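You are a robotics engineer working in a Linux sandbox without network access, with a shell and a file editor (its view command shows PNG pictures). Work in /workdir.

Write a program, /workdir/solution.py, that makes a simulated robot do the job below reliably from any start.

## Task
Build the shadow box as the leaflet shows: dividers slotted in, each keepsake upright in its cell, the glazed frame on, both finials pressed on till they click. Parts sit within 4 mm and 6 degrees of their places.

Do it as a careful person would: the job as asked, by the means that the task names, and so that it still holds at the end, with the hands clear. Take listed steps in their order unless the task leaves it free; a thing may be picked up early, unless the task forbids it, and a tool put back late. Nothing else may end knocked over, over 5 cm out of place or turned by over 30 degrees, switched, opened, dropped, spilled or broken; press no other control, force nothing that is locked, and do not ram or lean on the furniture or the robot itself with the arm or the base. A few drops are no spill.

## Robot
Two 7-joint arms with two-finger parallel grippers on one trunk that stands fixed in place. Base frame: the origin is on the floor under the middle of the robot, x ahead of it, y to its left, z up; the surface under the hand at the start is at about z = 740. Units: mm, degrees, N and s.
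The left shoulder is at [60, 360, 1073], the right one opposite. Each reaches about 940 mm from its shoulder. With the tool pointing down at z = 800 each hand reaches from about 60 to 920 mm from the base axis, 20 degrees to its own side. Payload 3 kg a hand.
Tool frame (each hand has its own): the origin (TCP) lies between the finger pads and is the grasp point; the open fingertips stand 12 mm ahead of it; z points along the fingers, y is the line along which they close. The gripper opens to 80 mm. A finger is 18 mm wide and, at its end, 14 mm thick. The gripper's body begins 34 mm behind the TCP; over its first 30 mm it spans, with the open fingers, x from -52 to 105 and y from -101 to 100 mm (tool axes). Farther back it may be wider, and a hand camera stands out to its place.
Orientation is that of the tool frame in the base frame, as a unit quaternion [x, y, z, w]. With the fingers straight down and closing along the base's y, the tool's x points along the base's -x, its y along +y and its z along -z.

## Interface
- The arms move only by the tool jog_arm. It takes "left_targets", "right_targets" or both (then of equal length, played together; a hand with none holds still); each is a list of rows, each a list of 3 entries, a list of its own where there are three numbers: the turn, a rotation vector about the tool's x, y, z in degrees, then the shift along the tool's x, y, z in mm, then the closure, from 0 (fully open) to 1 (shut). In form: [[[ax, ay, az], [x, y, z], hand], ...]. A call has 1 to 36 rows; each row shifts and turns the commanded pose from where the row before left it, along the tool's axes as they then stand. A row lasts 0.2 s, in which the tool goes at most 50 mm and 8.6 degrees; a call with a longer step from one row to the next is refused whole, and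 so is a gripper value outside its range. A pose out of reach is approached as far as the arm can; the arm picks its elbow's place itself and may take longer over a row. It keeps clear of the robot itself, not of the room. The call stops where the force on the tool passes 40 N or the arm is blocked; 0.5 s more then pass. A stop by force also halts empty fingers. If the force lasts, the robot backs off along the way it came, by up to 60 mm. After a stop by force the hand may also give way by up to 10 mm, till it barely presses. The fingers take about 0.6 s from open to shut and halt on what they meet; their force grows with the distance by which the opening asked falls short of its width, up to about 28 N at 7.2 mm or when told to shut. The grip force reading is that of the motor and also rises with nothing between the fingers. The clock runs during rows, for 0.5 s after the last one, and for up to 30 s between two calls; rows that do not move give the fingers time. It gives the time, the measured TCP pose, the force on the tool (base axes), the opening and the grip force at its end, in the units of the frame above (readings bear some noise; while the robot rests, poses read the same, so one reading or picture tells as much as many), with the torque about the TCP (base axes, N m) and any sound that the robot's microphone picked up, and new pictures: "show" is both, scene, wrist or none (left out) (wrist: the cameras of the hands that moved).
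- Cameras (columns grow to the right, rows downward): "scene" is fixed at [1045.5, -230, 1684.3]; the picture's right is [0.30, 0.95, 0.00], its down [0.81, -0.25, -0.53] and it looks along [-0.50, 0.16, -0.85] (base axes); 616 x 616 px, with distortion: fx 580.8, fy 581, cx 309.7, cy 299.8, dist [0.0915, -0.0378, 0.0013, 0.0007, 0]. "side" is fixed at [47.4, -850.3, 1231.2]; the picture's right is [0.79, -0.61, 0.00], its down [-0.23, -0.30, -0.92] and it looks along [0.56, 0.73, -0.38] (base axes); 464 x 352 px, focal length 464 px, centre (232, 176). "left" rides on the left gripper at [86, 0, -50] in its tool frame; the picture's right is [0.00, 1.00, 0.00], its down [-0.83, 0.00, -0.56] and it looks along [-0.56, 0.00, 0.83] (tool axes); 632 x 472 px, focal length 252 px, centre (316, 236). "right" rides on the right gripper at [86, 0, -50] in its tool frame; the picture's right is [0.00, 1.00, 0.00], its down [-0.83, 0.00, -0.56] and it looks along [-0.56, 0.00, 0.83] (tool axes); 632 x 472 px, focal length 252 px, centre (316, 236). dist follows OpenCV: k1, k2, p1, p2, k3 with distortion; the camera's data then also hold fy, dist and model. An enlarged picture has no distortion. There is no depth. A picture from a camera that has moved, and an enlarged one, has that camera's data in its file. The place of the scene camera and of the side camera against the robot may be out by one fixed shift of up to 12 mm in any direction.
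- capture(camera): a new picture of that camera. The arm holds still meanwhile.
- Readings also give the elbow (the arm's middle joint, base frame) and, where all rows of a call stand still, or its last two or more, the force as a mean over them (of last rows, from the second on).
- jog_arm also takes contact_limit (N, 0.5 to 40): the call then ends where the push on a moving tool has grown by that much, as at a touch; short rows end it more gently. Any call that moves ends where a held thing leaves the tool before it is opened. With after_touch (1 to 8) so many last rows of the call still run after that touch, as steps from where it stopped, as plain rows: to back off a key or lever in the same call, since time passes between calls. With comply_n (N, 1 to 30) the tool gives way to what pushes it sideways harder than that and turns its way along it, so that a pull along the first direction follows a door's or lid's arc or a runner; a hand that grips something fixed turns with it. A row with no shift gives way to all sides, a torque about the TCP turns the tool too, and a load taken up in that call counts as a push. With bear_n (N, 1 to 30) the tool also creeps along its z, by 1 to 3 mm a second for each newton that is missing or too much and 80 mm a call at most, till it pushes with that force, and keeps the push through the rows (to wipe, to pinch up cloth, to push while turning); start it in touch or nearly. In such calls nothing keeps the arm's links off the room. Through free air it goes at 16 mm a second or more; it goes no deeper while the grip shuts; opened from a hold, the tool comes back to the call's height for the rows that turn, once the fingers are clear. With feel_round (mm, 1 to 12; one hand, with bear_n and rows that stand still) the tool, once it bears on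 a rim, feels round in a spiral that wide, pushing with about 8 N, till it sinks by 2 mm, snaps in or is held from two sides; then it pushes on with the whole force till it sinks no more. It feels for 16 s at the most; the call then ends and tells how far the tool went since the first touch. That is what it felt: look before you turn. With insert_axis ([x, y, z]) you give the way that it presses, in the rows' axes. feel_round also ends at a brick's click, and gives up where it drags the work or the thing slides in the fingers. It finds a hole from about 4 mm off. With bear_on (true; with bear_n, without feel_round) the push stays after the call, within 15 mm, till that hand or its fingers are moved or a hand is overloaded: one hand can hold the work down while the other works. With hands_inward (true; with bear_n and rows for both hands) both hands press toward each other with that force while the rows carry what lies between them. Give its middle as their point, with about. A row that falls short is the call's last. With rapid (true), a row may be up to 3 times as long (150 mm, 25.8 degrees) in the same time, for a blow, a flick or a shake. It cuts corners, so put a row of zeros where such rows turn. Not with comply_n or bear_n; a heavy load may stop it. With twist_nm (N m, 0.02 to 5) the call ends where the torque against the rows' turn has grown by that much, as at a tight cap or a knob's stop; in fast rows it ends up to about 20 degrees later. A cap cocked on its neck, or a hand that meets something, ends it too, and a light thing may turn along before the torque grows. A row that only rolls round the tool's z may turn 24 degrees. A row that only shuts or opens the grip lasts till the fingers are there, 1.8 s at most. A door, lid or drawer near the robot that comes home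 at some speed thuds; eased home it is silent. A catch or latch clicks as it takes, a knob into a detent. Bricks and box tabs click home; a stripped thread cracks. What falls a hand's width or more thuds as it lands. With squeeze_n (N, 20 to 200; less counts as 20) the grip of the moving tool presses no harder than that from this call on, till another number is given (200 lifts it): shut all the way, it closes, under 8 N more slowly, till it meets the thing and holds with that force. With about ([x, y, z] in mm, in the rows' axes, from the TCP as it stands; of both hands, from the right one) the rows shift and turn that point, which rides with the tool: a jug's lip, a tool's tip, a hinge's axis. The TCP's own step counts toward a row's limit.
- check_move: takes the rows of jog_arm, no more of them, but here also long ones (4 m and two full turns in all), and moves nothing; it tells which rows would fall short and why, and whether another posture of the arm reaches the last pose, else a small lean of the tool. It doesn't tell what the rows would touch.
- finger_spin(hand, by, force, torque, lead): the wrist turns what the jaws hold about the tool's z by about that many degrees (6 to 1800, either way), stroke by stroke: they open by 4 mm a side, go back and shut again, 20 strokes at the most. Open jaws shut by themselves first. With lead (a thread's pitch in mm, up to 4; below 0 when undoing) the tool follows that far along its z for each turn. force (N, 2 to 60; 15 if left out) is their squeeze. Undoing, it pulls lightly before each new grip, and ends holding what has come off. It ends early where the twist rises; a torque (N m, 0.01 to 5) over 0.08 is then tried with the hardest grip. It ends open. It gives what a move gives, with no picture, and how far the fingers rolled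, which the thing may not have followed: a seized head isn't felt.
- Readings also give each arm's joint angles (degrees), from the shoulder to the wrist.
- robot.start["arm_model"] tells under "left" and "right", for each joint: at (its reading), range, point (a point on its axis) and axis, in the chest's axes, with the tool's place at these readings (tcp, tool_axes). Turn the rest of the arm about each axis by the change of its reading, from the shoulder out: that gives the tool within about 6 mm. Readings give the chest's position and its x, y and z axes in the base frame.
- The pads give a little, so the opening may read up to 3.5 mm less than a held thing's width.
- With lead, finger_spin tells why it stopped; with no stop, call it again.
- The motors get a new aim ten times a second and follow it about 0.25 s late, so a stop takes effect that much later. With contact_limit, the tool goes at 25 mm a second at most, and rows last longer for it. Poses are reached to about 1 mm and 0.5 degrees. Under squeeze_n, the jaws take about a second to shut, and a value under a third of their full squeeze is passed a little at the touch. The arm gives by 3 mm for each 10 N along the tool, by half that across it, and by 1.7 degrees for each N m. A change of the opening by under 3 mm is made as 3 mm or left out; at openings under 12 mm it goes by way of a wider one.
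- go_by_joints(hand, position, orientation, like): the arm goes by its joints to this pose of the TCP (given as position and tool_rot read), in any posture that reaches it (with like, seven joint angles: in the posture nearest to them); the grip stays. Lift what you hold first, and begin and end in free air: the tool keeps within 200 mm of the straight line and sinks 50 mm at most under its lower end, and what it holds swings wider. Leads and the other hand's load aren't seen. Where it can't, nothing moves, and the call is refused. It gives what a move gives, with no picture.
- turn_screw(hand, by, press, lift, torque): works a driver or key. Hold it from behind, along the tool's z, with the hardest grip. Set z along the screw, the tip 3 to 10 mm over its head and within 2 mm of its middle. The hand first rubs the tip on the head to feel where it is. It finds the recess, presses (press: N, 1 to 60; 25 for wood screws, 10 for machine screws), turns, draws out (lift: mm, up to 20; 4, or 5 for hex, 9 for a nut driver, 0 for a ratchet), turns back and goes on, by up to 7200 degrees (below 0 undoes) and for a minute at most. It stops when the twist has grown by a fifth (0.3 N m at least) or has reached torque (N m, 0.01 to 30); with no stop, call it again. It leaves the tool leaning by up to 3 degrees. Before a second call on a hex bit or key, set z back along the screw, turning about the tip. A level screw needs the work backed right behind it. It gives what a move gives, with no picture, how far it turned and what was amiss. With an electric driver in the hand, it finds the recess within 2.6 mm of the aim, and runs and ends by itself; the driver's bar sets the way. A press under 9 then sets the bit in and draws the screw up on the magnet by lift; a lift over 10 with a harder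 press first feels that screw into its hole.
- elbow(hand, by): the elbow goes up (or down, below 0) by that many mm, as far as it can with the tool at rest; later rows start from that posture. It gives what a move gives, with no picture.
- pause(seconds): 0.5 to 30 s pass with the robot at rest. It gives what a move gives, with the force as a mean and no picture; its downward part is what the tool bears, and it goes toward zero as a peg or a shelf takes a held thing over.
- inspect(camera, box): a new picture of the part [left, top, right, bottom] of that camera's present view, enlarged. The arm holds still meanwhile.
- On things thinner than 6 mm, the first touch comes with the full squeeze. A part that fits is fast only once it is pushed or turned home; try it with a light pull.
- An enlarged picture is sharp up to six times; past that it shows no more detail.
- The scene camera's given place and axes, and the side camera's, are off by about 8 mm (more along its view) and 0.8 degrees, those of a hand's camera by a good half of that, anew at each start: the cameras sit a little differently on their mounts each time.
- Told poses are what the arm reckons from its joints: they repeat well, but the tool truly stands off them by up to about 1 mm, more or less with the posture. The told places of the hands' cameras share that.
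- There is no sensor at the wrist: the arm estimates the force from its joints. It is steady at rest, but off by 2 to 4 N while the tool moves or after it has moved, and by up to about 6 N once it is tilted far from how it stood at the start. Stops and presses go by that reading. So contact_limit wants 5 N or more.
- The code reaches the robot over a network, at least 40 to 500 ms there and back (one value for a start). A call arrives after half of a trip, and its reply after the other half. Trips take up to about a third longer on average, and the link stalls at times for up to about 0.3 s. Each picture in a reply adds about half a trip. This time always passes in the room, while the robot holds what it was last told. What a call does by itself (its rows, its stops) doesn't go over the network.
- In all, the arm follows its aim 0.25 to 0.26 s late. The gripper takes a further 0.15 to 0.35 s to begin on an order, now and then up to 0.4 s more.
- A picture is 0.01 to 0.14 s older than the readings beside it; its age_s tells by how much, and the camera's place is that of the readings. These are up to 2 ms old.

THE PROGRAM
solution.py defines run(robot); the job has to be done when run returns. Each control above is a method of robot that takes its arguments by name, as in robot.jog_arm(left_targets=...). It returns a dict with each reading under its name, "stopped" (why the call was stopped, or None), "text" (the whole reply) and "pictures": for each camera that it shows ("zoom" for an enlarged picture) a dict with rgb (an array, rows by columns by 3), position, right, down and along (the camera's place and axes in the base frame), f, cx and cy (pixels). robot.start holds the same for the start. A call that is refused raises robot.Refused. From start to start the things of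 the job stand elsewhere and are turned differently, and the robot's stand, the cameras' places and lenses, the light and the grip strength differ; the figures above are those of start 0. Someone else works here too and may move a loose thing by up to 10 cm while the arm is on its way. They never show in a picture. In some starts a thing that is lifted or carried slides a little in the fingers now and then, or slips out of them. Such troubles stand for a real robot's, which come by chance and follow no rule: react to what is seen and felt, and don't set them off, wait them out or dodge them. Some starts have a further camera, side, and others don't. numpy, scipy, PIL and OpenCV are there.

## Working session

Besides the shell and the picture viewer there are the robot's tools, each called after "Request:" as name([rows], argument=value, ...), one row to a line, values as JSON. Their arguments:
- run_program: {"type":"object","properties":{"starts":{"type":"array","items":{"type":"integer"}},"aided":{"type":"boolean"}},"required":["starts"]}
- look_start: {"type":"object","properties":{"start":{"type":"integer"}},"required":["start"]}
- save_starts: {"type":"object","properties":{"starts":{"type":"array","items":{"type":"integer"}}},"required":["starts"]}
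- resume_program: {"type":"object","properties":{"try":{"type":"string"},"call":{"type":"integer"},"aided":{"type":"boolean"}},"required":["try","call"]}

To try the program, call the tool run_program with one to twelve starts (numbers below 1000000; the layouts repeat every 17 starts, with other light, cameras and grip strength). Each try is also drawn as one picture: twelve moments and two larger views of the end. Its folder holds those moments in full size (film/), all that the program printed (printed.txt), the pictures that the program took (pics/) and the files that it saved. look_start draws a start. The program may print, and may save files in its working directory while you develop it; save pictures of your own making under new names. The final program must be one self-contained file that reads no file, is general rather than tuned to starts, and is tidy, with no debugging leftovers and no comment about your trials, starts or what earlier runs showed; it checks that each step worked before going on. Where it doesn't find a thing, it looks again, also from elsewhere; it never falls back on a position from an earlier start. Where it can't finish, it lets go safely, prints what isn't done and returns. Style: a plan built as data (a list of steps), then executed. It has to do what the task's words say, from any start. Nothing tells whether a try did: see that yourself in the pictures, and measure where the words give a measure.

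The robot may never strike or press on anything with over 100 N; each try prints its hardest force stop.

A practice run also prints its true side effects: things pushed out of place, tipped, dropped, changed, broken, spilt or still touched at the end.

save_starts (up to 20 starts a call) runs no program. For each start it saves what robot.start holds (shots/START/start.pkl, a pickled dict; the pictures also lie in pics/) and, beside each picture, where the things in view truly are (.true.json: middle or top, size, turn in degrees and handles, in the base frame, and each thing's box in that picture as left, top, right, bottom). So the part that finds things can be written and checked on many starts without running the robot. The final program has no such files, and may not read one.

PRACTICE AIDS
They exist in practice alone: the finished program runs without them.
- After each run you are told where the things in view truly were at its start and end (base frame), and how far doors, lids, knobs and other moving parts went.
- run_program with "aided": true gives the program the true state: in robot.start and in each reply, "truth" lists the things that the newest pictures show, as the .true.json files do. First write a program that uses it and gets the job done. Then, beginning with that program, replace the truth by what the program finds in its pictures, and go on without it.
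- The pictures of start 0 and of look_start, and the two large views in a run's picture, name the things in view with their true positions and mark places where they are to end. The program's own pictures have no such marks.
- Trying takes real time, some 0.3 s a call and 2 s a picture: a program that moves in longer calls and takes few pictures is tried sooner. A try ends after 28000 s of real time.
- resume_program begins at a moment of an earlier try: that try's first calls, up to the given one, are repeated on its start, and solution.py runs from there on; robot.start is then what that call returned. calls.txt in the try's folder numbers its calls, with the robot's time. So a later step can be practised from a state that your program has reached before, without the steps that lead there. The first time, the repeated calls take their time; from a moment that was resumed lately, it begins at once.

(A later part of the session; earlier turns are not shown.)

View /workdir/view/scenes0.png

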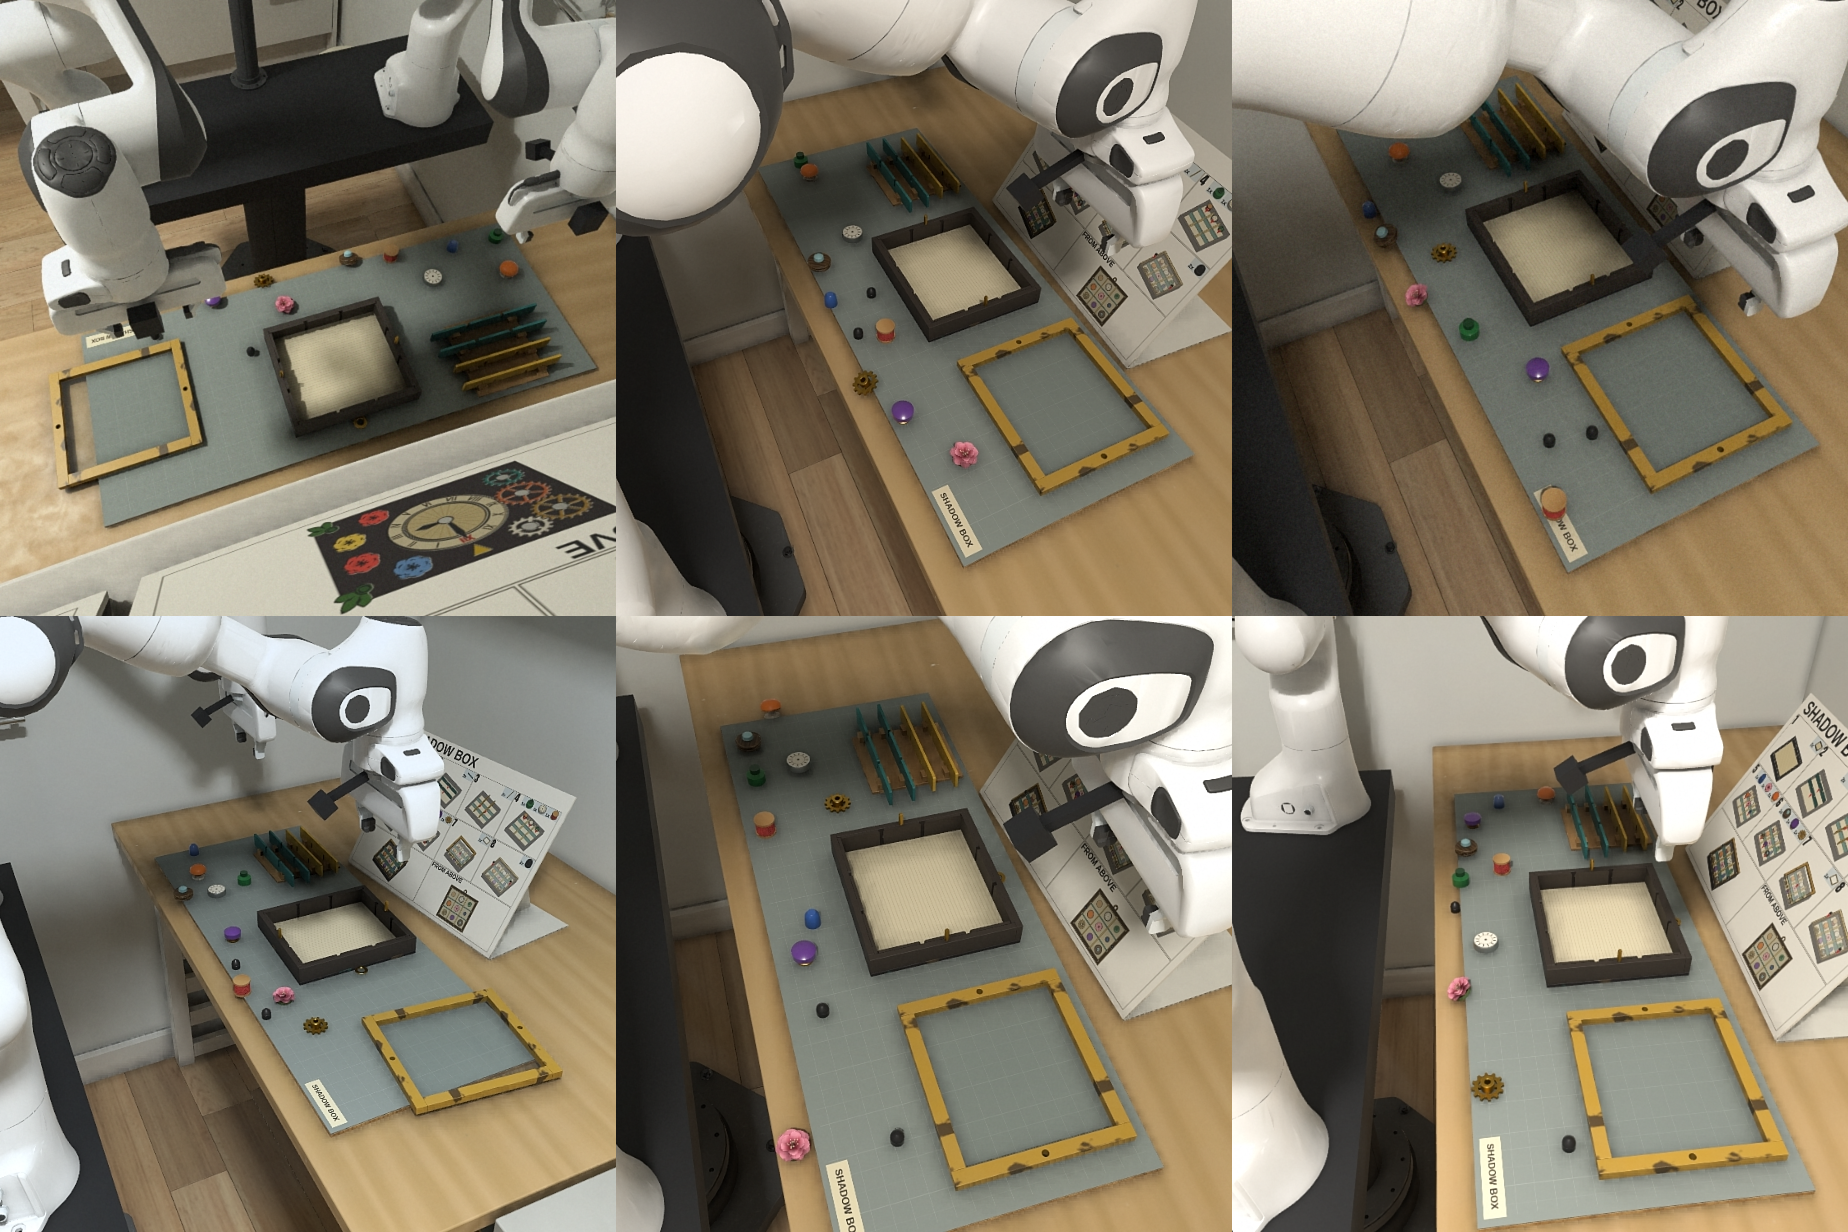

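```bash
cd /workdir; sed -n '120,300p' truth_all.txt | sed 's/ {}//' | cut -c1-125
```

```text
== start 7 [612.4, 310.3, 1012.0] [466.4, -239.4, 1064.7] [0.0, 1.0, 0.0, 0.0] [0.0, 0.0, 1073.1] [1.0, 0.0, 0.0] ['scene', '
    black finial             [427.0, -181.0, 756.0] [15.0, 15.0, 17.0] -141.0 0 [748.0, 765.0]
    blue thimble             [581.0, 446.0, 749.0] [21.0, 21.0, 22.0] -1.0 96 [735.0, 763.0]
    glazed gold frame        [649.0, -356.0, 754.0] [222.0, 198.0, 12.0] -158.0 0 [748.0, 760.0]
    gold cog                 [646.0, -167.0, 754.0] [37.0, 37.0, 12.0] 123.0 0 [748.0, 760.0]
    long teal divider        [594.0, 270.0, 766.0] [200.0, 4.0, 27.0] -90.0 0 [753.0, 780.0]
    long teal divider        [628.0, 270.0, 766.0] [200.0, 4.0, 27.0] -90.0 0 [753.0, 780.0]
    orange toadstool         [433.0, 172.0, 761.0] [33.0, 33.0, 26.0] 165.0 0 [748.0, 774.0]
    pink cast rose           [386.0, -335.0, 757.0] [33.0, 33.0, 18.0] 98.0 0 [748.0, 765.0]
    purple china knob        [510.0, -146.0, 759.0] [30.0, 30.0, 23.0] -110.0 0 [748.0, 771.0]
    red cotton reel          [370.0, 57.0, 756.0] [28.0, 28.0, 25.0] -87.0 18 [740.0, 773.0]
    shadow box case          [600.0, 0.0, 774.0] [218.0, 213.0, 53.0] -90.0 0 [748.0, 801.0]
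    short yellow divider     [662.0, 270.0, 766.0] [176.0, 4.0, 27.0] -90.0 0 [753.0, 780.0]
    short yellow divider     [696.0, 270.0, 766.0] [176.0, 4.0, 27.0] -90.0 0 [753.0, 780.0]
    small brown nest         [523.0, 155.0, 760.0] [38.0, 38.0, 24.0] -89.0 0 [748.0, 772.0]
    tiny green ink bottle    [418.0, 224.0, 760.0] [27.0, 27.0, 25.0] -129.0 0 [748.0, 773.0]
    white watch face         [380.0, 293.0, 752.0] [36.0, 36.0, 11.0] 73.0 25 [737.0, 766.0]
== start 8 [501.5, 175.9, 1064.0] [503.5, -306.6, 1067.9] [0.0, 1.0, 0.0, 0.0] [-0.0, -0.2, 1072.9] [1.0, 0.0004, 0.0] ['scen
    black finial             [425.0, -336.0, 748.0] [15.0, 15.0, 17.0] 60.0 0 [740.0, 757.0]
    blue thimble             [457.0, 273.0, 759.0] [21.0, 21.0, 22.0] -120.0 0 [748.0, 770.0]
    glazed gold frame        [638.0, -349.0, 754.0] [222.0, 198.0, 12.0] -4.0 0 [748.0, 760.0]
    gold cog                 [419.0, -114.0, 750.0] [37.0, 37.0, 12.0] 152.0 14 [738.0, 762.0]
    long teal divider        [644.0, 220.0, 766.0] [200.0, 4.0, 27.0] -90.0 0 [753.0, 780.0]
    long teal divider        [678.0, 220.0, 766.0] [200.0, 4.0, 27.0] -90.0 0 [753.0, 780.0]
    orange toadstool         [497.0, 108.0, 761.0] [33.0, 33.0, 26.0] -108.0 0 [748.0, 774.0]
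    pink cast rose           [436.0, -288.0, 757.0] [33.0, 33.0, 18.0] -119.0 0 [748.0, 766.0]
    purple china knob        [447.0, -52.0, 759.0] [30.0, 30.0, 23.0] -89.0 0 [748.0, 771.0]
    red cotton reel          [426.0, 29.0, 758.0] [28.0, 28.0, 25.0] -137.0 28 [737.0, 778.0]
    shadow box case          [650.0, -50.0, 774.0] [218.0, 213.0, 53.0] -90.0 0 [748.0, 801.0]
    short yellow divider     [712.0, 220.0, 766.0] [176.0, 4.0, 27.0] -90.0 0 [753.0, 780.0]
    short yellow divider     [746.0, 220.0, 766.0] [176.0, 4.0, 27.0] -90.0 0 [753.0, 780.0]
    small brown nest         [493.0, 326.0, 760.0] [38.0, 38.0, 24.0] 117.0 0 [748.0, 772.0]
    tiny green ink bottle    [466.0, 187.0, 760.0] [27.0, 27.0, 25.0] -132.0 0 [748.0, 773.0]
    white watch face         [541.0, 235.0, 753.0] [36.0, 36.0, 11.0] 14.0 0 [748.0, 759.0]
== start 9 [497.2, 309.3, 1036.3] [594.5, -218.3, 1038.9] [0.0, 1.0, 0.0, 0.0] [0.0, 0.0, 1073.0] [1.0, 0.0004, 0.0] ['scene'
    black finial             [613.0, -130.0, 756.0] [15.0, 15.0, 17.0] 179.0 0 [748.0, 765.0]
    blue thimble             [422.0, 164.0, 751.0] [21.0, 21.0, 22.0] -88.0 0 [740.0, 762.0]
    glazed gold frame        [660.0, -275.0, 754.0] [222.0, 198.0, 12.0] -90.0 0 [748.0, 760.0]
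    gold cog                 [444.0, 62.0, 754.0] [37.0, 37.0, 12.0] 139.0 0 [748.0, 760.0]
    long teal divider        [644.0, 270.0, 766.0] [200.0, 4.0, 27.0] -90.0 0 [753.0, 780.0]
    long teal divider        [678.0, 270.0, 766.0] [200.0, 4.0, 27.0] -90.0 0 [753.0, 780.0]
    orange toadstool         [659.0, 403.0, 761.0] [33.0, 33.0, 26.0] 79.0 0 [748.0, 774.0]
    pink cast rose           [420.0, -25.0, 749.0] [33.0, 33.0, 18.0] 149.0 1 [740.0, 758.0]
    purple china knob        [463.0, -167.0, 759.0] [30.0, 30.0, 23.0] 104.0 0 [748.0, 771.0]
    red cotton reel          [490.0, -70.0, 760.0] [28.0, 28.0, 25.0] -90.0 0 [748.0, 773.0]
    shadow box case          [649.0, 0.0, 774.0] [218.0, 213.0, 53.0] -90.0 0 [748.0, 801.0]
    short yellow divider     [712.0, 270.0, 766.0] [176.0, 4.0, 27.0] -90.0 0 [753.0, 780.0]
    short yellow divider     [746.0, 270.0, 766.0] [176.0, 4.0, 27.0] -90.0 0 [753.0, 780.0]
    small brown nest         [481.0, 200.0, 760.0] [38.0, 38.0, 24.0] 103.0 0 [748.0, 772.0]
    tiny green ink bottle    [540.0, 395.0, 760.0] [27.0, 27.0, 25.0] 80.0 0 [748.0, 773.0]
    white watch face         [501.0, 303.0, 753.0] [36.0, 36.0, 11.0] 93.0 0 [748.0, 759.0]
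== start 10 [487.3, 236.7, 1085.5] [571.2, -261.8, 1027.7] [0.001, 1.0, 0.0, -0.001] [-0.1, 0.1, 1072.8] [1.0, 0.0004, 0.0] [
    black finial             [349.0, -327.0, 756.0] [15.0, 15.0, 17.0] 26.0 0 [748.0, 765.0]
    blue thimble             [453.0, 360.0, 759.0] [21.0, 21.0, 22.0] 41.0 0 [748.0, 770.0]
    glazed gold frame        [560.0, -275.0, 754.0] [222.0, 198.0, 12.0] -90.0 0 [748.0, 760.0]
    gold cog                 [325.0, 46.0, 751.0] [37.0, 37.0, 12.0] -32.0 17 [738.0, 764.0]
    long teal divider        [544.0, 270.0, 766.0] [200.0, 4.0, 27.0] -90.0 0 [753.0, 780.0]
    long teal divider        [578.0, 270.0, 766.0] [200.0, 4.0, 27.0] -90.0 0 [753.0, 780.0]
    orange toadstool         [405.0, 299.0, 761.0] [33.0, 33.0, 26.0] 177.0 0 [748.0, 774.0]
    pink cast rose           [414.0, -343.0, 757.0] [33.0, 33.0, 18.0] -35.0 0 [748.0, 765.0]
    purple china knob        [408.0, 159.0, 759.0] [30.0, 30.0, 23.0] -41.0 0 [748.0, 771.0]
    red cotton reel          [324.0, -238.0, 757.0] [28.0, 28.0, 25.0] 108.0 23 [738.0, 775.0]
    shadow box case          [549.0, 0.0, 774.0] [218.0, 213.0, 53.0] -90.0 0 [748.0, 801.0]
    short yellow divider     [612.0, 270.0, 766.0] [176.0, 4.0, 27.0] -90.0 0 [753.0, 780.0]
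    short yellow divider     [646.0, 270.0, 766.0] [176.0, 4.0, 27.0] -90.0 0 [753.0, 780.0]
    small brown nest         [343.0, 301.0, 760.0] [38.0, 38.0, 24.0] -34.0 0 [748.0, 772.0]
    tiny green ink bottle    [398.0, 411.0, 760.0] [27.0, 27.0, 25.0] -159.0 0 [748.0, 773.0]
    white watch face         [426.0, 231.0, 753.0] [36.0, 36.0, 11.0] -76.0 0 [748.0, 759.0]
== start 11 [511.9, 215.8, 1074.3] [539.1, -220.0, 1010.2] [0.0, 1.0, 0.0, 0.001] [-0.1, 0.0, 1073.0] [1.0, 0.0004, 0.0] ['sc
    black finial             [372.0, -147.0, 756.0] [15.0, 15.0, 17.0] 91.0 0 [748.0, 765.0]
    blue thimble             [387.0, 284.0, 759.0] [21.0, 21.0, 22.0] -58.0 0 [748.0, 770.0]
    glazed gold frame        [560.0, -325.0, 754.0] [222.0, 198.0, 12.0] -90.0 0 [748.0, 760.0]
    gold cog                 [447.0, 169.0, 754.0] [37.0, 37.0, 12.0] 52.0 0 [748.0, 760.0]
    long teal divider        [544.0, 220.0, 766.0] [200.0, 4.0, 27.0] -90.0 0 [753.0, 780.0]
    long teal divider        [578.0, 220.0, 766.0] [200.0, 4.0, 27.0] -90.0 0 [753.0, 780.0]
    orange toadstool         [521.0, 353.0, 761.0] [33.0, 33.0, 26.0] -159.0 0 [748.0, 774.0]
    pink cast rose           [343.0, -53.0, 757.0] [33.0, 33.0, 18.0] -156.0 0 [748.0, 765.0]
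    purple china knob        [337.0, 47.0, 759.0] [30.0, 30.0, 23.0] 90.0 0 [748.0, 771.0]
    red cotton reel          [325.0, -267.0, 757.0] [28.0, 28.0, 25.0] 97.0 25 [739.0, 775.0]
    shadow box case          [550.0, -50.0, 774.0] [218.0, 213.0, 53.0] -90.0 0 [748.0, 801.0]
    short yellow divider     [612.0, 220.0, 766.0] [176.0, 4.0, 27.0] -90.0 0 [753.0, 780.0]
    short yellow divider     [646.0, 220.0, 766.0] [176.0, 4.0, 27.0] -90.0 0 [753.0, 780.0]
    small brown nest         [437.0, 336.0, 760.0] [38.0, 38.0, 24.0] 109.0 0 [748.0, 772.0]
    tiny green ink bottle    [391.0, -1.0, 760.0] [27.0, 27.0, 25.0] -13.0 0 [748.0, 773.0]
    white watch face         [361.0, 153.0, 753.0] [36.0, 36.0, 11.0] -153.0 0 [748.0, 759.0]
== start 12 [546.6, 339.3, 1092.0] [406.1, -62.3, 1097.8] [0.0, 1.0, 0.0, 0.0] [0.0, -0.3, 1073.0] [1.0, 0.0, 0.0] ['scene', 
    black finial             [355.0, 0.0, 756.0] [15.0, 15.0, 17.0] 108.0 0 [748.0, 765.0]
    blue thimble             [318.0, 263.0, 759.0] [21.0, 21.0, 22.0] 176.0 0 [748.0, 770.0]
    glazed gold frame        [510.0, -275.0, 754.0] [222.0, 198.0, 12.0] -90.0 0 [748.0, 760.0]
    gold cog                 [357.0, 314.0, 754.0] [37.0, 37.0, 12.0] -165.0 0 [748.0, 760.0]
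    long teal divider        [494.0, 270.0, 766.0] [200.0, 4.0, 27.0] -90.0 0 [753.0, 780.0]
    long teal divider        [528.0, 270.0, 766.0] [200.0, 4.0, 27.0] -90.0 0 [753.0, 780.0]
    orange toadstool         [373.0, 396.0, 761.0] [33.0, 33.0, 26.0] 35.0 0 [748.0, 774.0]
    pink cast rose           [308.0, -95.0, 757.0] [33.0, 33.0, 18.0] -170.0 0 [748.0, 765.0]
    purple china knob        [411.0, 183.0, 759.0] [30.0, 30.0, 23.0] -5.0 0 [748.0, 771.0]
    red cotton reel          [287.0, 45.0, 760.0] [28.0, 28.0, 25.0] -84.0 0 [748.0, 773.0]
    shadow box case          [500.0, 0.0, 774.0] [218.0, 213.0, 53.0] -90.0 0 [748.0, 801.0]
    short yellow divider     [562.0, 270.0, 766.0] [176.0, 4.0, 27.0] -90.0 0 [753.0, 780.0]
    short yellow divider     [596.0, 270.0, 766.0] [176.0, 4.0, 27.0] -90.0 0 [753.0, 780.0]
    small brown nest         [569.0, 403.0, 760.0] [38.0, 38.0, 24.0] 20.0 0 [748.0, 772.0]
    tiny green ink bottle    [507.0, 431.0, 756.0] [27.0, 27.0, 25.0] 13.0 28 [738.0, 775.0]
    white watch face         [310.0, 122.0, 753.0] [36.0, 36.0, 11.0] -96.0 0 [748.0, 759.0]
== start 13 [578.5, 227.5, 1076.8] [506.5, -174.6, 1001.1] [0.0, 1.0, 0.0, 0.0] [-0.1, -0.1, 1073.0] [1.0, 0.0004, 0.0] ['sce
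    black finial             [471.0, -46.0, 748.0] [15.0, 15.0, 17.0] -2.0 0 [740.0, 757.0]
    blue thimble             [731.0, 412.0, 759.0] [21.0, 21.0, 22.0] -4.0 0 [748.0, 770.0]
    glazed gold frame        [717.0, -370.0, 754.0] [222.0, 198.0, 12.0] 14.0 0 [748.0, 760.0]
    gold cog                 [630.0, 244.0, 754.0] [37.0, 37.0, 12.0] -176.0 0 [748.0, 760.0]
    long teal divider        [694.0, 270.0, 766.0] [200.0, 4.0, 27.0] -90.0 0 [753.0, 780.0]
    long teal divider        [728.0, 270.0, 766.0] [200.0, 4.0, 27.0] -90.0 0 [753.0, 780.0]
    orange toadstool         [638.0, 351.0, 761.0] [33.0, 33.0, 26.0] 25.0 0 [748.0, 774.0]
    pink cast rose           [476.0, -227.0, 753.0] [33.0, 33.0, 18.0] 171.0 26 [737.0, 769.0]
    purple china knob        [640.0, -215.0, 759.0] [30.0, 30.0, 23.0] -176.0 0 [748.0, 771.0]
    red cotton reel          [476.0, -135.0, 758.0] [28.0, 28.0, 25.0] 108.0 28 [738.0, 777.0]
    shadow box case          [699.0, 0.0, 774.0] [218.0, 213.0, 53.0] -90.0 0 [748.0, 801.0]
    short yellow divider     [762.0, 270.0, 766.0] [176.0, 4.0, 27.0] -90.0 0 [753.0, 780.0]
    short yellow divider     [796.0, 270.0, 766.0] [176.0, 4.0, 27.0] -90.0 0 [753.0, 780.0]
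    small brown nest         [473.0, 111.0, 756.0] [38.0, 38.0, 24.0] -85.0 22 [737.0, 775.0]
    tiny green ink bottle    [577.0, 325.0, 760.0] [27.0, 27.0, 25.0] -152.0 0 [748.0, 773.0]
    white watch face         [616.0, 162.0, 753.0] [36.0, 36.0, 11.0] 162.0 0 [748.0, 759.0]
== start 14 [436.6, 317.2, 1052.0] [619.2, -191.9, 1034.7] [-0.001, 1.0, 0.0, 0.001] [0.1, 0.1, 1072.8] [1.0, 0.0004, 0.0] ['
    black finial             [373.0, -228.0, 756.0] [15.0, 15.0, 17.0] 16.0 0 [748.0, 765.0]
    blue thimble             [365.0, 66.0, 759.0] [21.0, 21.0, 22.0] 123.0 0 [748.0, 770.0]
    glazed gold frame        [510.0, -275.0, 754.0] [222.0, 198.0, 12.0] -90.0 0 [748.0, 760.0]
    gold cog                 [350.0, 256.0, 754.0] [37.0, 37.0, 12.0] -130.0 0 [748.0, 760.0]
    long teal divider        [494.0, 270.0, 766.0] [200.0, 4.0, 27.0] -90.0 0 [753.0, 780.0]
    long teal divider        [528.0, 270.0, 766.0] [200.0, 4.0, 27.0] -90.0 0 [753.0, 780.0]
    orange toadstool         [573.0, 144.0, 761.0] [33.0, 33.0, 26.0] -66.0 0 [748.0, 774.0]
    pink cast rose           [289.0, -57.0, 757.0] [33.0, 33.0, 18.0] -141.0 0 [748.0, 765.0]
    purple china knob        [423.0, 236.0, 759.0] [30.0, 30.0, 23.0] -9.0 0 [748.0, 771.0]
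    red cotton reel          [275.0, 45.0, 757.0] [28.0, 28.0, 25.0] -97.0 24 [739.0, 775.0]
    shadow box case          [499.0, 0.0, 774.0] [218.0, 213.0, 53.0] -90.0 0 [748.0, 801.0]
    short yellow divider     [562.0, 270.0, 766.0] [176.0, 4.0, 27.0] -90.0 0 [753.0, 780.0]
    short yellow divider     [596.0, 270.0, 766.0] [176.0, 4.0, 27.0] -90.0 0 [753.0, 780.0]
    small brown nest         [361.0, 177.0, 760.0] [38.0, 38.0, 24.0] 180.0 0 [748.0, 772.0]
    tiny green ink bottle    [345.0, 394.0, 760.0] [27.0, 27.0, 25.0] -46.0 0 [748.0, 773.0]
    white watch face         [297.0, 174.0, 753.0] [36.0, 36.0, 11.0] -135.0 0 [748.0, 759.0]
== start 15 [500.3, 254.9, 1074.6] [491.6, -226.7, 1043.0] [0.0, 1.0, 0.0, 0.0] [-0.0, -0.1, 1073.0] [1.0, 0.0004, 0.0] ['sce
    black finial             [751.0, -186.0, 756.0] [15.0, 15.0, 17.0] -179.0 0 [748.0, 765.0]
    blue thimble             [630.0, 249.0, 759.0] [21.0, 21.0, 22.0] -50.0 0 [748.0, 770.0]
    glazed gold frame        [741.0, -386.0, 754.0] [222.0, 198.0, 12.0] -102.0 0 [748.0, 760.0]
    gold cog                 [565.0, 4.0, 754.0] [37.0, 37.0, 12.0] 45.0 0 [748.0, 760.0]
    long teal divider        [744.0, 220.0, 766.0] [200.0, 4.0, 27.0] -90.0 0 [753.0, 780.0]
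    long teal divider        [778.0, 220.0, 766.0] [200.0, 4.0, 27.0] -90.0 0 [753.0, 780.0]
    orange toadstool         [580.0, 248.0, 761.0] [33.0, 33.0, 26.0] -15.0 0 [748.0, 774.0]
    pink cast rose           [605.0, 80.0, 757.0] [33.0, 33.0, 18.0] -5.0 0 [748.0, 765.0]
    purple china knob        [522.0, -300.0, 755.0] [30.0, 30.0, 23.0] -83.0 23 [738.0, 772.0]
    red cotton reel          [595.0, 133.0, 760.0] [28.0, 28.0, 25.0] -78.0 0 [748.0, 773.0]
    shadow box case          [750.0, -50.0, 774.0] [218.0, 213.0, 53.0] -90.0 0 [748.0, 801.0]
    short yellow divider     [812.0, 220.0, 766.0] [176.0, 4.0, 27.0] -90.0 0 [753.0, 780.0]
    short yellow divider     [846.0, 220.0, 766.0] [176.0, 4.0, 27.0] -90.0 0 [753.0, 780.0]
    small brown nest         [677.0, 302.0, 760.0] [38.0, 38.0, 24.0] -86.0 0 [748.0, 772.0]
    tiny green ink bottle    [522.0, 113.0, 756.0] [27.0, 27.0, 25.0] 82.0 22 [739.0, 773.0]
    white watch face         [594.0, 308.0, 753.0] [36.0, 36.0, 11.0] -47.0 0 [748.0, 759.0]
== start 16 [484.5, 304.2, 1064.4] [636.0, -161.1, 1086.6] [0.0, 1.0, 0.001, 0.0] [0.1, -0.0, 1073.2] [1.0, 0.0004, 0.0] ['sc
    black finial             [587.0, -23.0, 756.0] [15.0, 15.0, 17.0] -44.0 0 [748.0, 765.0]
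    blue thimble             [693.0, 483.0, 751.0] [21.0, 21.0, 22.0] -147.0 0 [740.0, 762.0]
    glazed gold frame        [760.0, -225.0, 754.0] [222.0, 198.0, 12.0] -90.0 0 [748.0, 760.0]
    gold cog                 [530.0, 285.0, 752.0] [37.0, 37.0, 12.0] 103.0 23 [738.0, 767.0]
    long teal divider        [744.0, 320.0, 766.0] [200.0, 4.0, 27.0] -90.0 0 [753.0, 780.0]
    long teal divider        [778.0, 320.0, 766.0] [200.0, 4.0, 27.0] -90.0 0 [753.0, 780.0]
    orange toadstool         [648.0, 528.0, 753.0] [33.0, 33.0, 26.0] 1.0 180 [740.0, 766.0]
    pink cast rose           [589.0, -260.0, 757.0] [33.0, 33.0, 18.0] -127.0 0 [748.0, 765.0]
    purple china knob        [619.0, 275.0, 759.0] [30.0, 30.0, 23.0] -149.0 0 [748.0, 771.0]
    red cotton reel          [543.0, 72.0, 760.0] [28.0, 28.0, 25.0] 98.0 0 [748.0, 773.0]
    shadow box case          [749.0, 50.0, 774.0] [218.0, 213.0, 53.0] -90.0 0 [748.0, 801.0]
    short yellow divider     [812.0, 320.0, 766.0] [176.0, 4.0, 27.0] -90.0 0 [753.0, 780.0]
    short yellow divider     [846.0, 320.0, 766.0] [176.0, 4.0, 27.0] -90.0 0 [753.0, 780.0]
    small brown nest         [633.0, 355.0, 760.0] [38.0, 38.0, 24.0] 93.0 0 [748.0, 772.0]
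    tiny green ink bottle    [524.0, 158.0, 756.0] [27.0, 27.0, 25.0] 84.0 26 [739.0, 774.0]
    white watch face         [600.0, 76.0, 753.0] [36.0, 36.0, 11.0] -29.0 0 [748.0, 759.0]
```

View /workdir/view/scenes1.png

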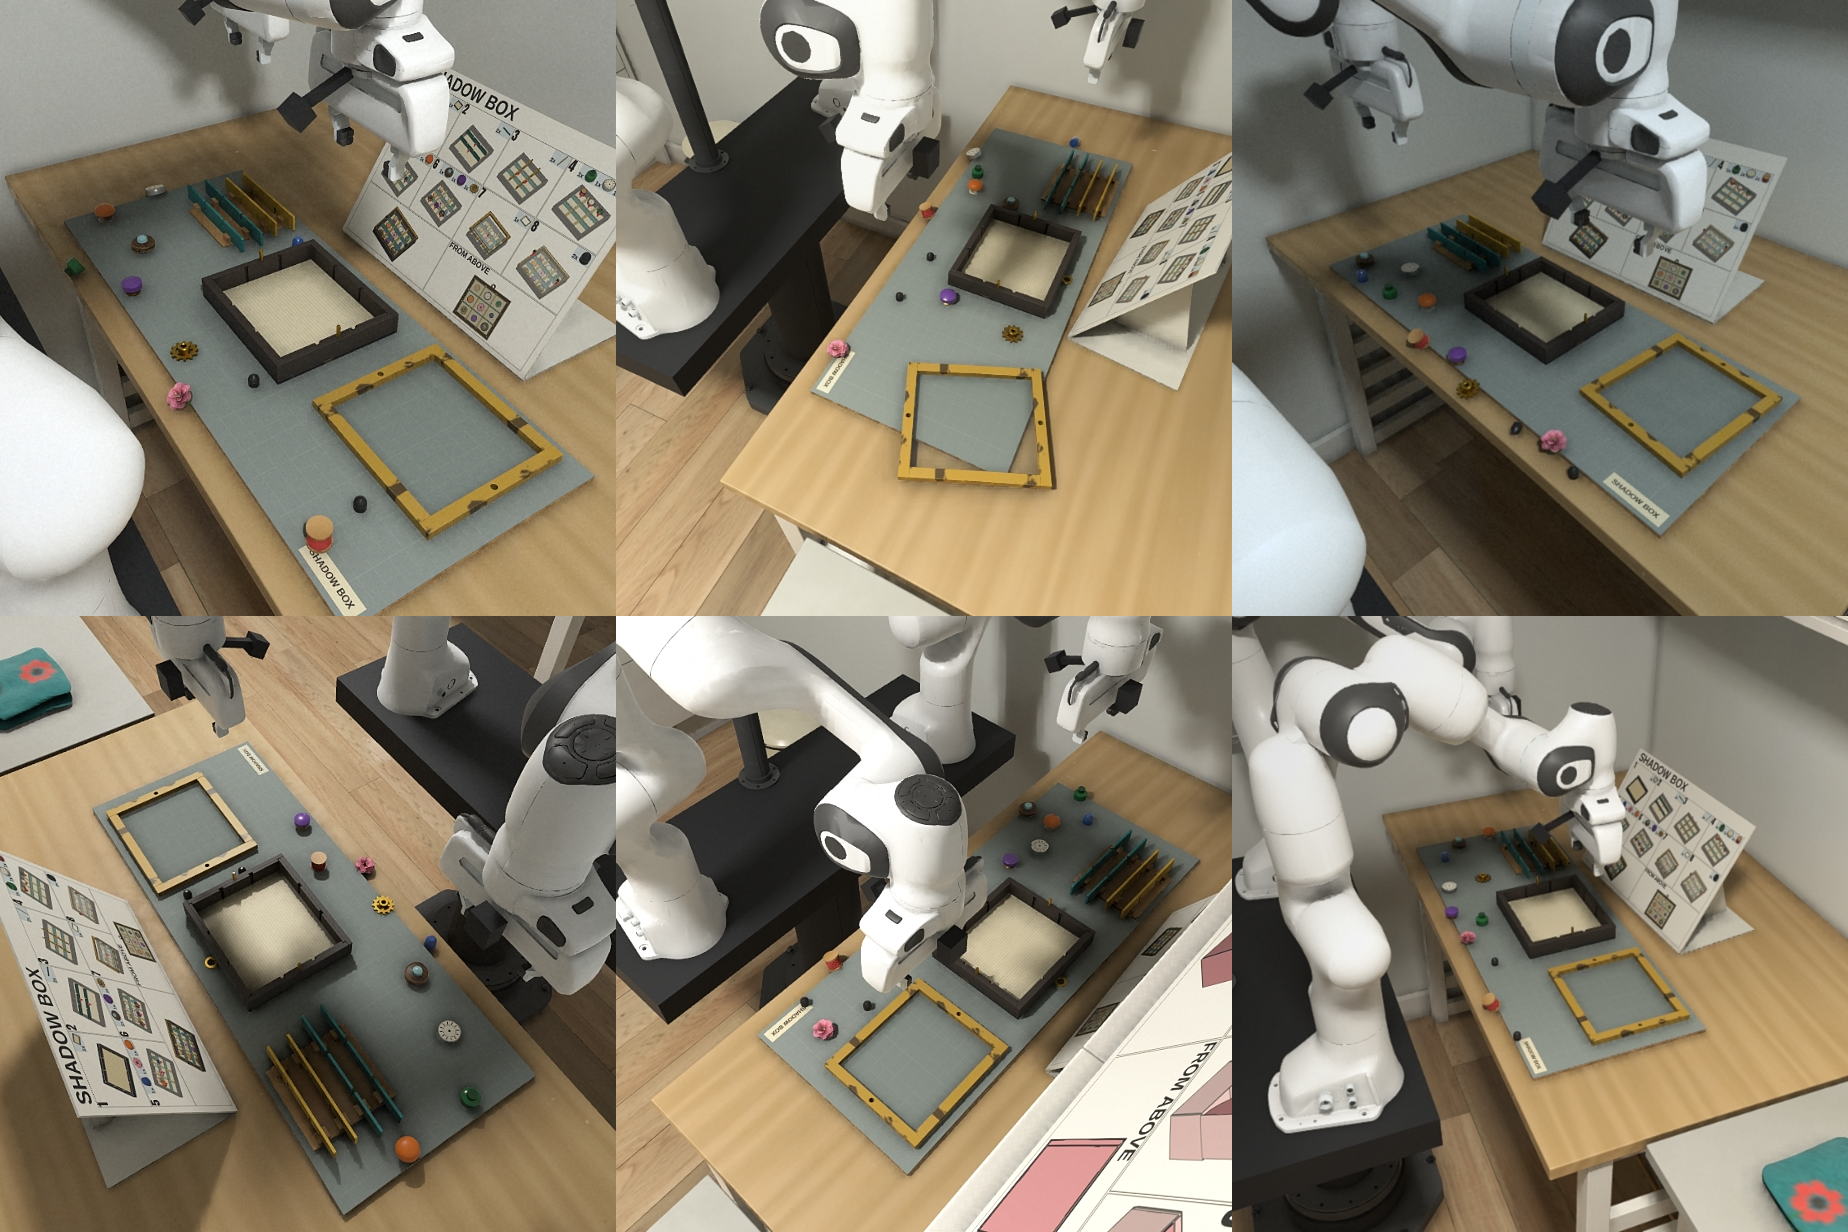

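View /workdir/view/scenes2.png

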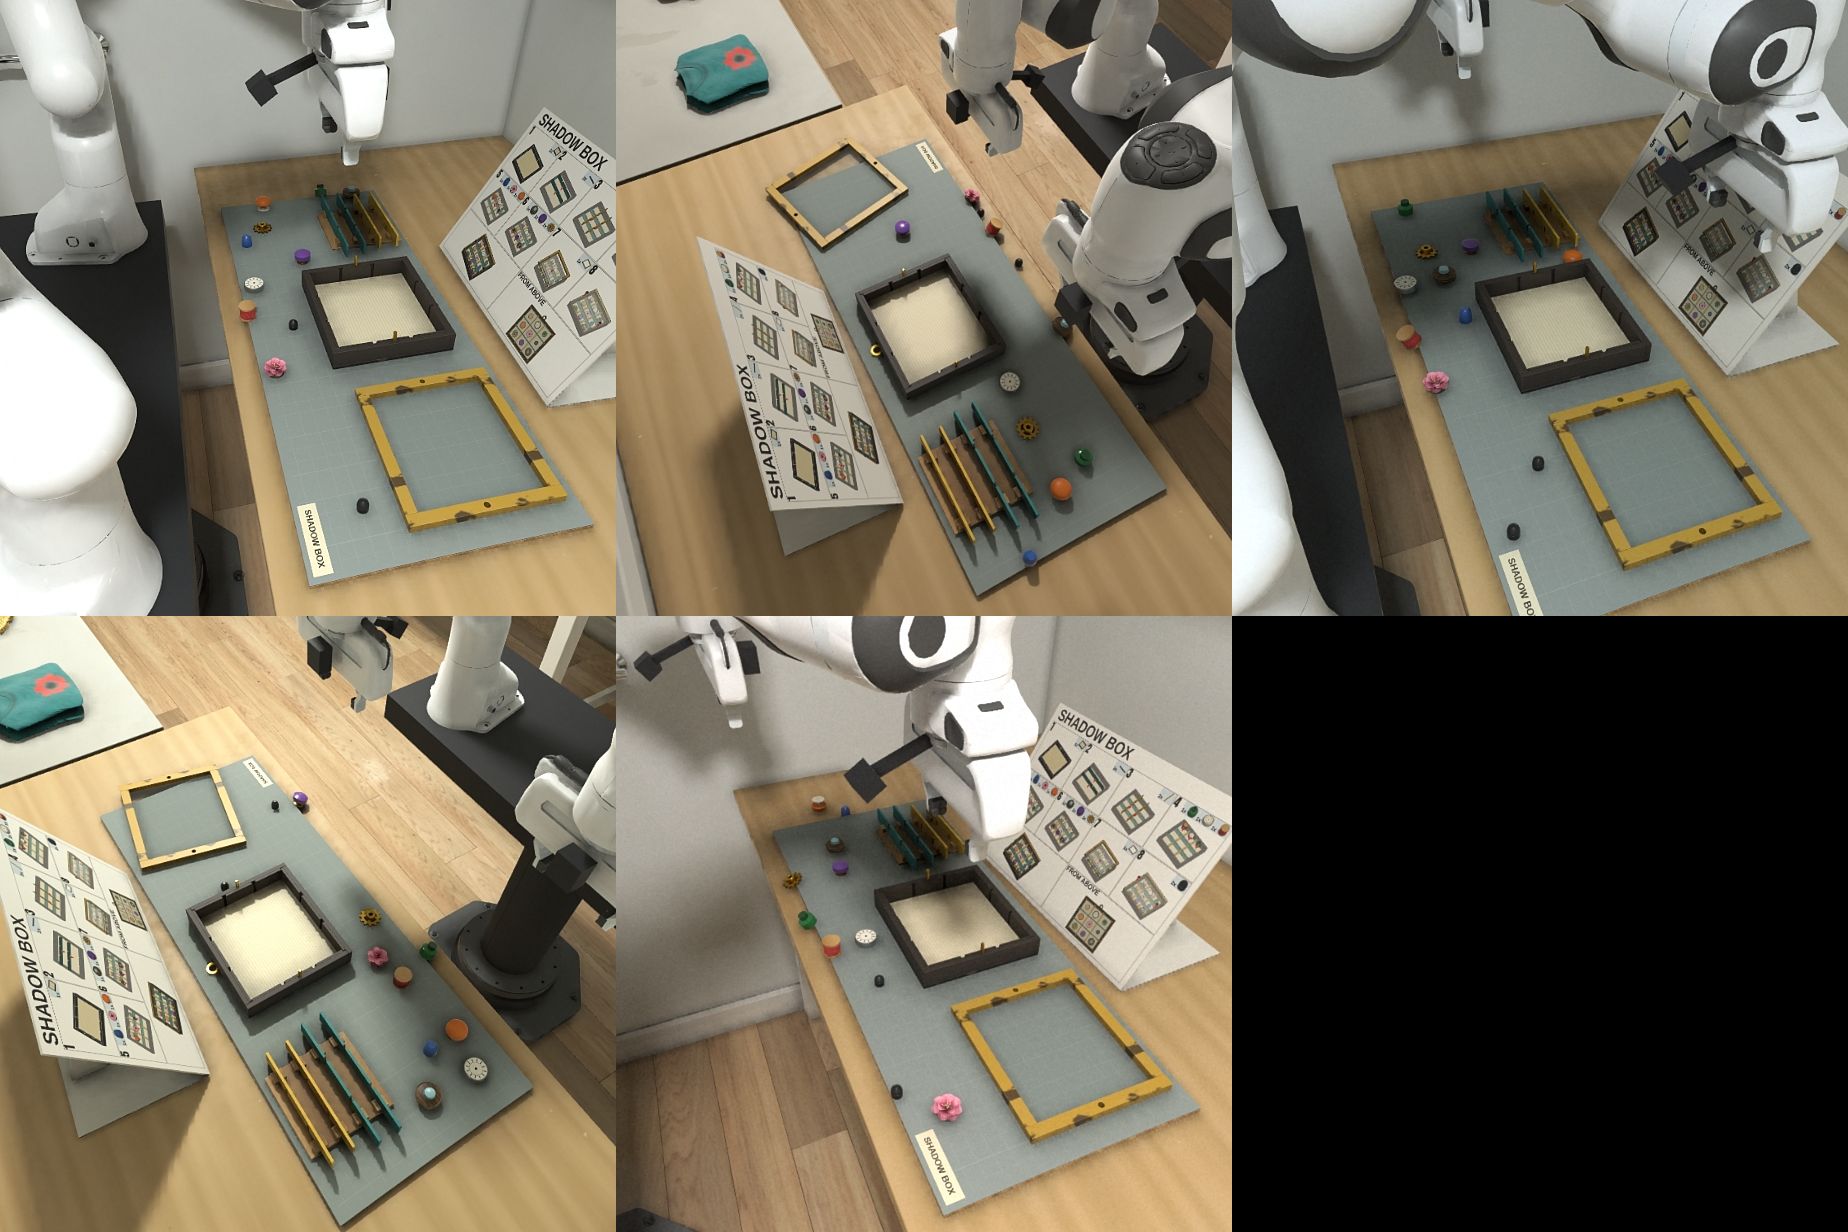

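```bash
mkdir -p /workdir/dev && cd /workdir && cat > dev/base.py <<'EOF'
import json, math, pickle, time
import numpy as np, cv2
from scipy.spatial.transform import Rotation as Rot

def down(yaw=0.0, pitch=0.0, roll=0.0):
    R0 = np.diag([-1.0, 1.0, -1.0])
    return Rot.from_euler('z', yaw, degrees=True).as_matrix() @ Rot.from_euler('y', -pitch, degrees=True).as_matrix() @ Rot.from_euler('x', roll, degrees=True).as_matrix() @ R0

class Bot:
    def __init__(s, robot):
        s.r = robot; s.last = robot.start; s.grip = {'left': 0.0, 'right': 0.0}; s.n = 0; s.log = []
    def pose(s, h):
        return np.array(s.last[h + '_position'], float), Rot.from_quat(s.last[h + '_tool_rot']).as_matrix()
    def rows(s, h, p, R, grip=None, step=45.0, astep=8.0):
        p0, R0 = s.pose(h)
        g = s.grip[h] if grip is None else grip
        rv = Rot.from_matrix(R0.T @ R).as_rotvec()
        n = max(1, math.ceil(max(np.linalg.norm(p - p0) / step, np.degrees(np.linalg.norm(rv)) / astep)))
        out = []
        for i in range(n):
            Ri = R0 @ Rot.from_rotvec(rv * i / n).as_matrix()
            out.append([list(np.degrees(rv / n)), list(Ri.T @ (p - p0) / n), g])
        return out
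    def jog(s, h, rows, **k):
        for i in range(0, len(rows), 36):
            s.last = s.r.jog_arm(**{h + '_targets': [[[float(a) for a in r[0]], [float(a) for a in r[1]], float(r[2])] for r in rows[i:i + 36]]}, **k)
            if s.last['stopped']: print('STOP', s.last['stopped']); break
        s.grip[h] = rows[-1][2]
        return s.last
    def move(s, h, p, R=None, grip=None, step=45.0, astep=8.0, **k):
        p = np.array(p, float)
        if R is None: R = s.pose(h)[1]
        s.jog(h, s.rows(h, p, R, grip, step, astep), **k)
        q, Q = s.pose(h)
        print(h, 'to', np.round(p, 1), 'err', np.round(q - p, 1), 'rot', np.round(np.degrees(Rot.from_matrix(Q @ R.T).as_rotvec()), 2), 'F', s.last[h + '_ft_force'], 'w', s.last[h + '_gripper_width'], 't', s.last['time_s'])
        return s.last
    def shot(s, cam, name, box=None):
        r = s.r.inspect(camera=cam, box=[int(b) for b in box]) if box is not None else s.r.capture(camera=cam)
        p = r['pictures']['zoom' if box is not None else cam]
        cv2.imwrite(name + '.png', p['rgb'][:, :, ::-1])
        pickle.dump({'pic': p, 'truth': r.get('truth'), 'pose': {h: s.pose(h) for h in ('left', 'right')}}, open(name + '.pkl', 'wb'))
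        return p

def project(p, X):
    d = np.asarray(X, float) - p['position']
    z = d @ p['along']
    return np.stack([p['cx'] + p['f'] * (d @ p['right']) / z, p['cy'] + p['f'] * (d @ p['down']) / z], -1)
EOF
cat > dev/e1.py <<'EOF'
def run(robot):
    b = Bot(robot)
    T = robot.start['truth']
    print(T)
    things = T['things'] if isinstance(T, dict) else T
    case = [t for t in things if 'case' in t['name']][0]['centre']
    cx, cy = case[:2]
    b.move('right', [cx - 20, cy, 960], down(0, 25))
    print(b.last['text'])
    p = b.shot('right', 'leaf')
    r = robot.inspect(camera='right', box=[160, 120, 476, 356]); print(r['text'], r.keys(), {k: (v.shape if k == 'rgb' else v) for k, v in r['pictures']['zoom'].items()})
    for i, bx in enumerate([[100, 100, 316, 260], [316, 100, 532, 260], [100, 250, 316, 410], [316, 250, 532, 410]]):
        b.shot('right', f'leafz{i}', bx)
    b.move('right', [cx + 20, cy, 900], down(0, -25))
    b.shot('right', 'case')
    b.shot('right', 'casez', [130, 60, 500, 420])
EOF
cat dev/base.py dev/e1.py > solution.py
```

```text
(no output)
```

Request:
run_program(starts=[1], aided=true)

```text
start 1: the program ran to its end; ended at 5 s after 10 calls; force stops 0; side effects: none; picture: runs/002_start1/film.png
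truly, at the start (base frame, mm): shadow box case middle [599.0, 0.0, 774.0], turned -90.0 degrees; long teal divider middle [594.0, 270.0, 766.0], turned -90.0 degrees; short yellow divider middle [662.0, 270.0, 766.0], turned -90.0 degrees; long teal divider middle [628.0, 270.0, 766.0], turned -90.0 degrees; short yellow divider middle [696.0, 270.0, 766.0], turned -90.0 degrees; red cotton reel middle [440.0, -70.0, 760.0], turned -90.0 degrees; white watch face middle [478.0, 160.0, 753.0], turned -177.0 degrees; tiny green ink bottle middle [465.0, 394.0, 760.0], turned -85.0 degrees; orange toadstool middle [467.0, 349.0, 761.0], turned -180.0 degrees; pink cast rose middle [450.0, -300.0, 757.0], turned -153.0 degrees; blue thimble middle [389.0, 28.0, 759.0], turned -169.0 degrees; gold cog middle [378.0, -136.0, 752.0], turned -122.0 degrees; purple china knob middle [404.0, -210.0, 759.0], turned -6.0 degrees; small brown nest middle [402.0, 116.0, 760.0], turned 145.0 degrees; glazed gold frame middle [610.0, -275.0, 754.0], turned -90.0 degrees; black finial middle [453.0, 17.0, 756.0], turned -131.0 degrees
truly, at the end (base frame, mm): shadow box case middle [599.0, 0.0, 774.0], turned -90.0 degrees; long teal divider middle [594.0, 270.0, 766.0], turned -90.0 degrees; short yellow divider middle [662.0, 270.0, 766.0], turned -90.0 degrees; long teal divider middle [628.0, 270.0, 766.0], turned -90.0 degrees; short yellow divider middle [696.0, 270.0, 766.0], turned -90.0 degrees; red cotton reel middle [440.0, -70.0, 760.0], turned -90.0 degrees; white watch face middle [478.0, 160.0, 753.0], turned -177.0 degrees; tiny green ink bottle middle [465.0, 394.0, 760.0], turned -85.0 degrees; orange toadstool middle [467.0, 349.0, 761.0], turned -180.0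 degrees; pink cast rose middle [450.0, -300.0, 757.0], turned -153.0 degrees; blue thimble middle [389.0, 28.0, 759.0], turned -169.0 degrees; gold cog middle [378.0, -136.0, 752.0], turned -122.0 degrees; purple china knob middle [404.0, -210.0, 759.0], turned -6.0 degrees; small brown nest middle [402.0, 116.0, 760.0], turned 145.0 degrees; glazed gold frame middle [610.0, -275.0, 754.0], turned -90.0 degrees; black finial middle [453.0, 17.0, 756.0], turned -131.0 degrees
1.0], 'size': [33.0, 33.0, 26.0], 'yaw': -180.0, 'tilt': 0, 'foot_top_z': [748.0, 774.0]}, {'name': 'pink cast rose', 'centre': [450.0, -300.0, 757.0], 'size': [33.0, 33.0, 18.0], 'yaw': -153.0, 'tilt': 0, 'foot_top_z': [748.0, 765.0]}, {'name': 'blue thimble', 'centre': [389.0, 28.0, 759.0], 'size': [21.0, 21.0, 22.0], 'yaw': -169.0, 'tilt': 0, 'foot_top_z': [748.0, 770.0]}, {'name': 'gold cog', 'centre': [378.0, -136.0, 752.0], 'size': [37.0, 37.0, 12.0], 'yaw': -122.0, 'tilt': 20, 'foot_top_z': [738.0, 766.0]}, {'name': 'purple china knob', 'centre': [404.0, -210.0, 759.0], 'size': [30.0, 30.0, 23.0], 'yaw': -6.0, 'tilt': 0, 'foot_top_z': [748.0, 771.0]}, {'name': 'small brown nest', 'centre': [402.0, 116.0, 760.0], 'size': [38.0, 38.0, 24.0], 'yaw': 145.0, 'tilt': 0, 'foot_top_z': [748.0, 772.0]}, {'name': 'glazed gold frame', 'centre': [610.0, -275.0, 754.0], 'size': [222.0, 198.0, 12.0], 'yaw': -90.0, 'tilt': 0, 'foot_top_z': [748.0, 760.0]}, {'name': 'black finial', 'centre': [453.0, 17.0, 756.0], 'size': [15.0, 15.0, 17.0], 'yaw': -131.0, 'tilt': 0, 'foot_top_z': [748.0, 765.0]}]
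right to [579.   0. 960.] err [-0.5 -0.1  0.6] rot [-0.06 -0.07 -0.25] F [-0.1, 0.0, 0.5] w 80.0 t 1.8
time_s: 1.8
left_position: [651.5, 226.4, 1046.2]
left_tool_rot: [0.0, 1.0, 0.0, 0.0]
left_ft_force: [1.4, -2.1, 0.2]
left_ft_torque: [0.25, -0.05, 0.19]
left_gripper_width: 80.0
left_finger_force: 0.1
left_joint angles: [8.8, 11.3, 4.2, 107.7, -0.9, 61.1, 13.4]
left_elbow: [199.9, 332.1, 1367.0]
right_position: [578.5, -0.1, 960.6]
right_tool_rot: [0.002, 0.976, -0.001, 0.217]
right_ft_force: [-0.1, 0.0, 0.5]
right_ft_torque: [0.15, -0.02, -0.01]
right_gripper_width: 80.0
right_finger_force: 0.0
right_joint angles: [31.1, 15.4, 4.5, 121.3, -36.0, 27.0, 65.4]
right_elbow: [196.7, -270.0, 1356.0]
right joints allow a turn about the tool's z of: [60.0, -290.0]
chest position: [0.0, -0.1, 1073.0]
chest axes: [[1.0, 0.0, 0.0], [0.0, 1.0, 0.0002], [0.0, -0.0002, 1.0]]
2.00 times; it has an f, cx and cy of its own dict_keys(['stopped', 'text', '2.00 times; it has an f, cx and cy of its own', 'truth', 'pictures']) {'position': array([4.797e+02, 5.000e-01, 9.690e+02]), 'right': array([ 2.7e-03,  1.0e+00, -5.0e-04]), 'down': array([ 0.5135, -0.0009,  0.8581]), 'along': array([ 0.8581, -0.0026, -0.5135]), 'f': 504.1, 'cx': 312.0, 'cy': 232.0, 'age_s': 0.022, 'rgb': (472, 632, 3)}
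right to [619.   0. 900.] err [ 0.3 -0.2  0.5] rot [ 0.46 -0.04  0.49] F [0.3, 0.3, -0.8] w 80.0 t 4.7
```

```bash
cd /workdir; ls -R runs/002_start1 | head -60; cat runs/002_start1/calls.txt
```

```text
runs/002_start1:
calls.txt
case.pkl
case.png
casez.pkl
casez.png
film
film.png
leaf.pkl
leaf.png
leafz0.pkl
leafz0.png
leafz1.pkl
leafz1.png
leafz2.pkl
leafz2.png
leafz3.pkl
leafz3.png
pics
printed.txt
solution.py

runs/002_start1/film:
00_0s.png
01_0s.png
02_0s.png
03_0s.png
04_0s.png
05_0s.png
06_5s.png
07_5s.png
08_5s.png
09_5s.png
10_5s.png
11_5s.png

runs/002_start1/pics:
000_left.json
000_left.png
000_right.json
000_right.png
000_scene.json
000_scene.png
000_side.json
000_side.png
002_right.json
002_right.png
003_zoom.json
003_zoom.png
004_zoom.json
004_zoom.png
005_zoom.json
005_zoom.png
006_zoom.json
006_zoom.png
007_zoom.json
007_zoom.png
009_right.json
009_right.png
010_zoom.json
1 1.8 s jog_arm
2 1.9 s capture
3 2.1 s inspect
4 2.2 s inspect
5 2.4 s inspect
6 2.5 s inspect
7 2.7 s inspect
8 4.7 s jog_arm
9 4.8 s capture
10 5.0 s inspect
```

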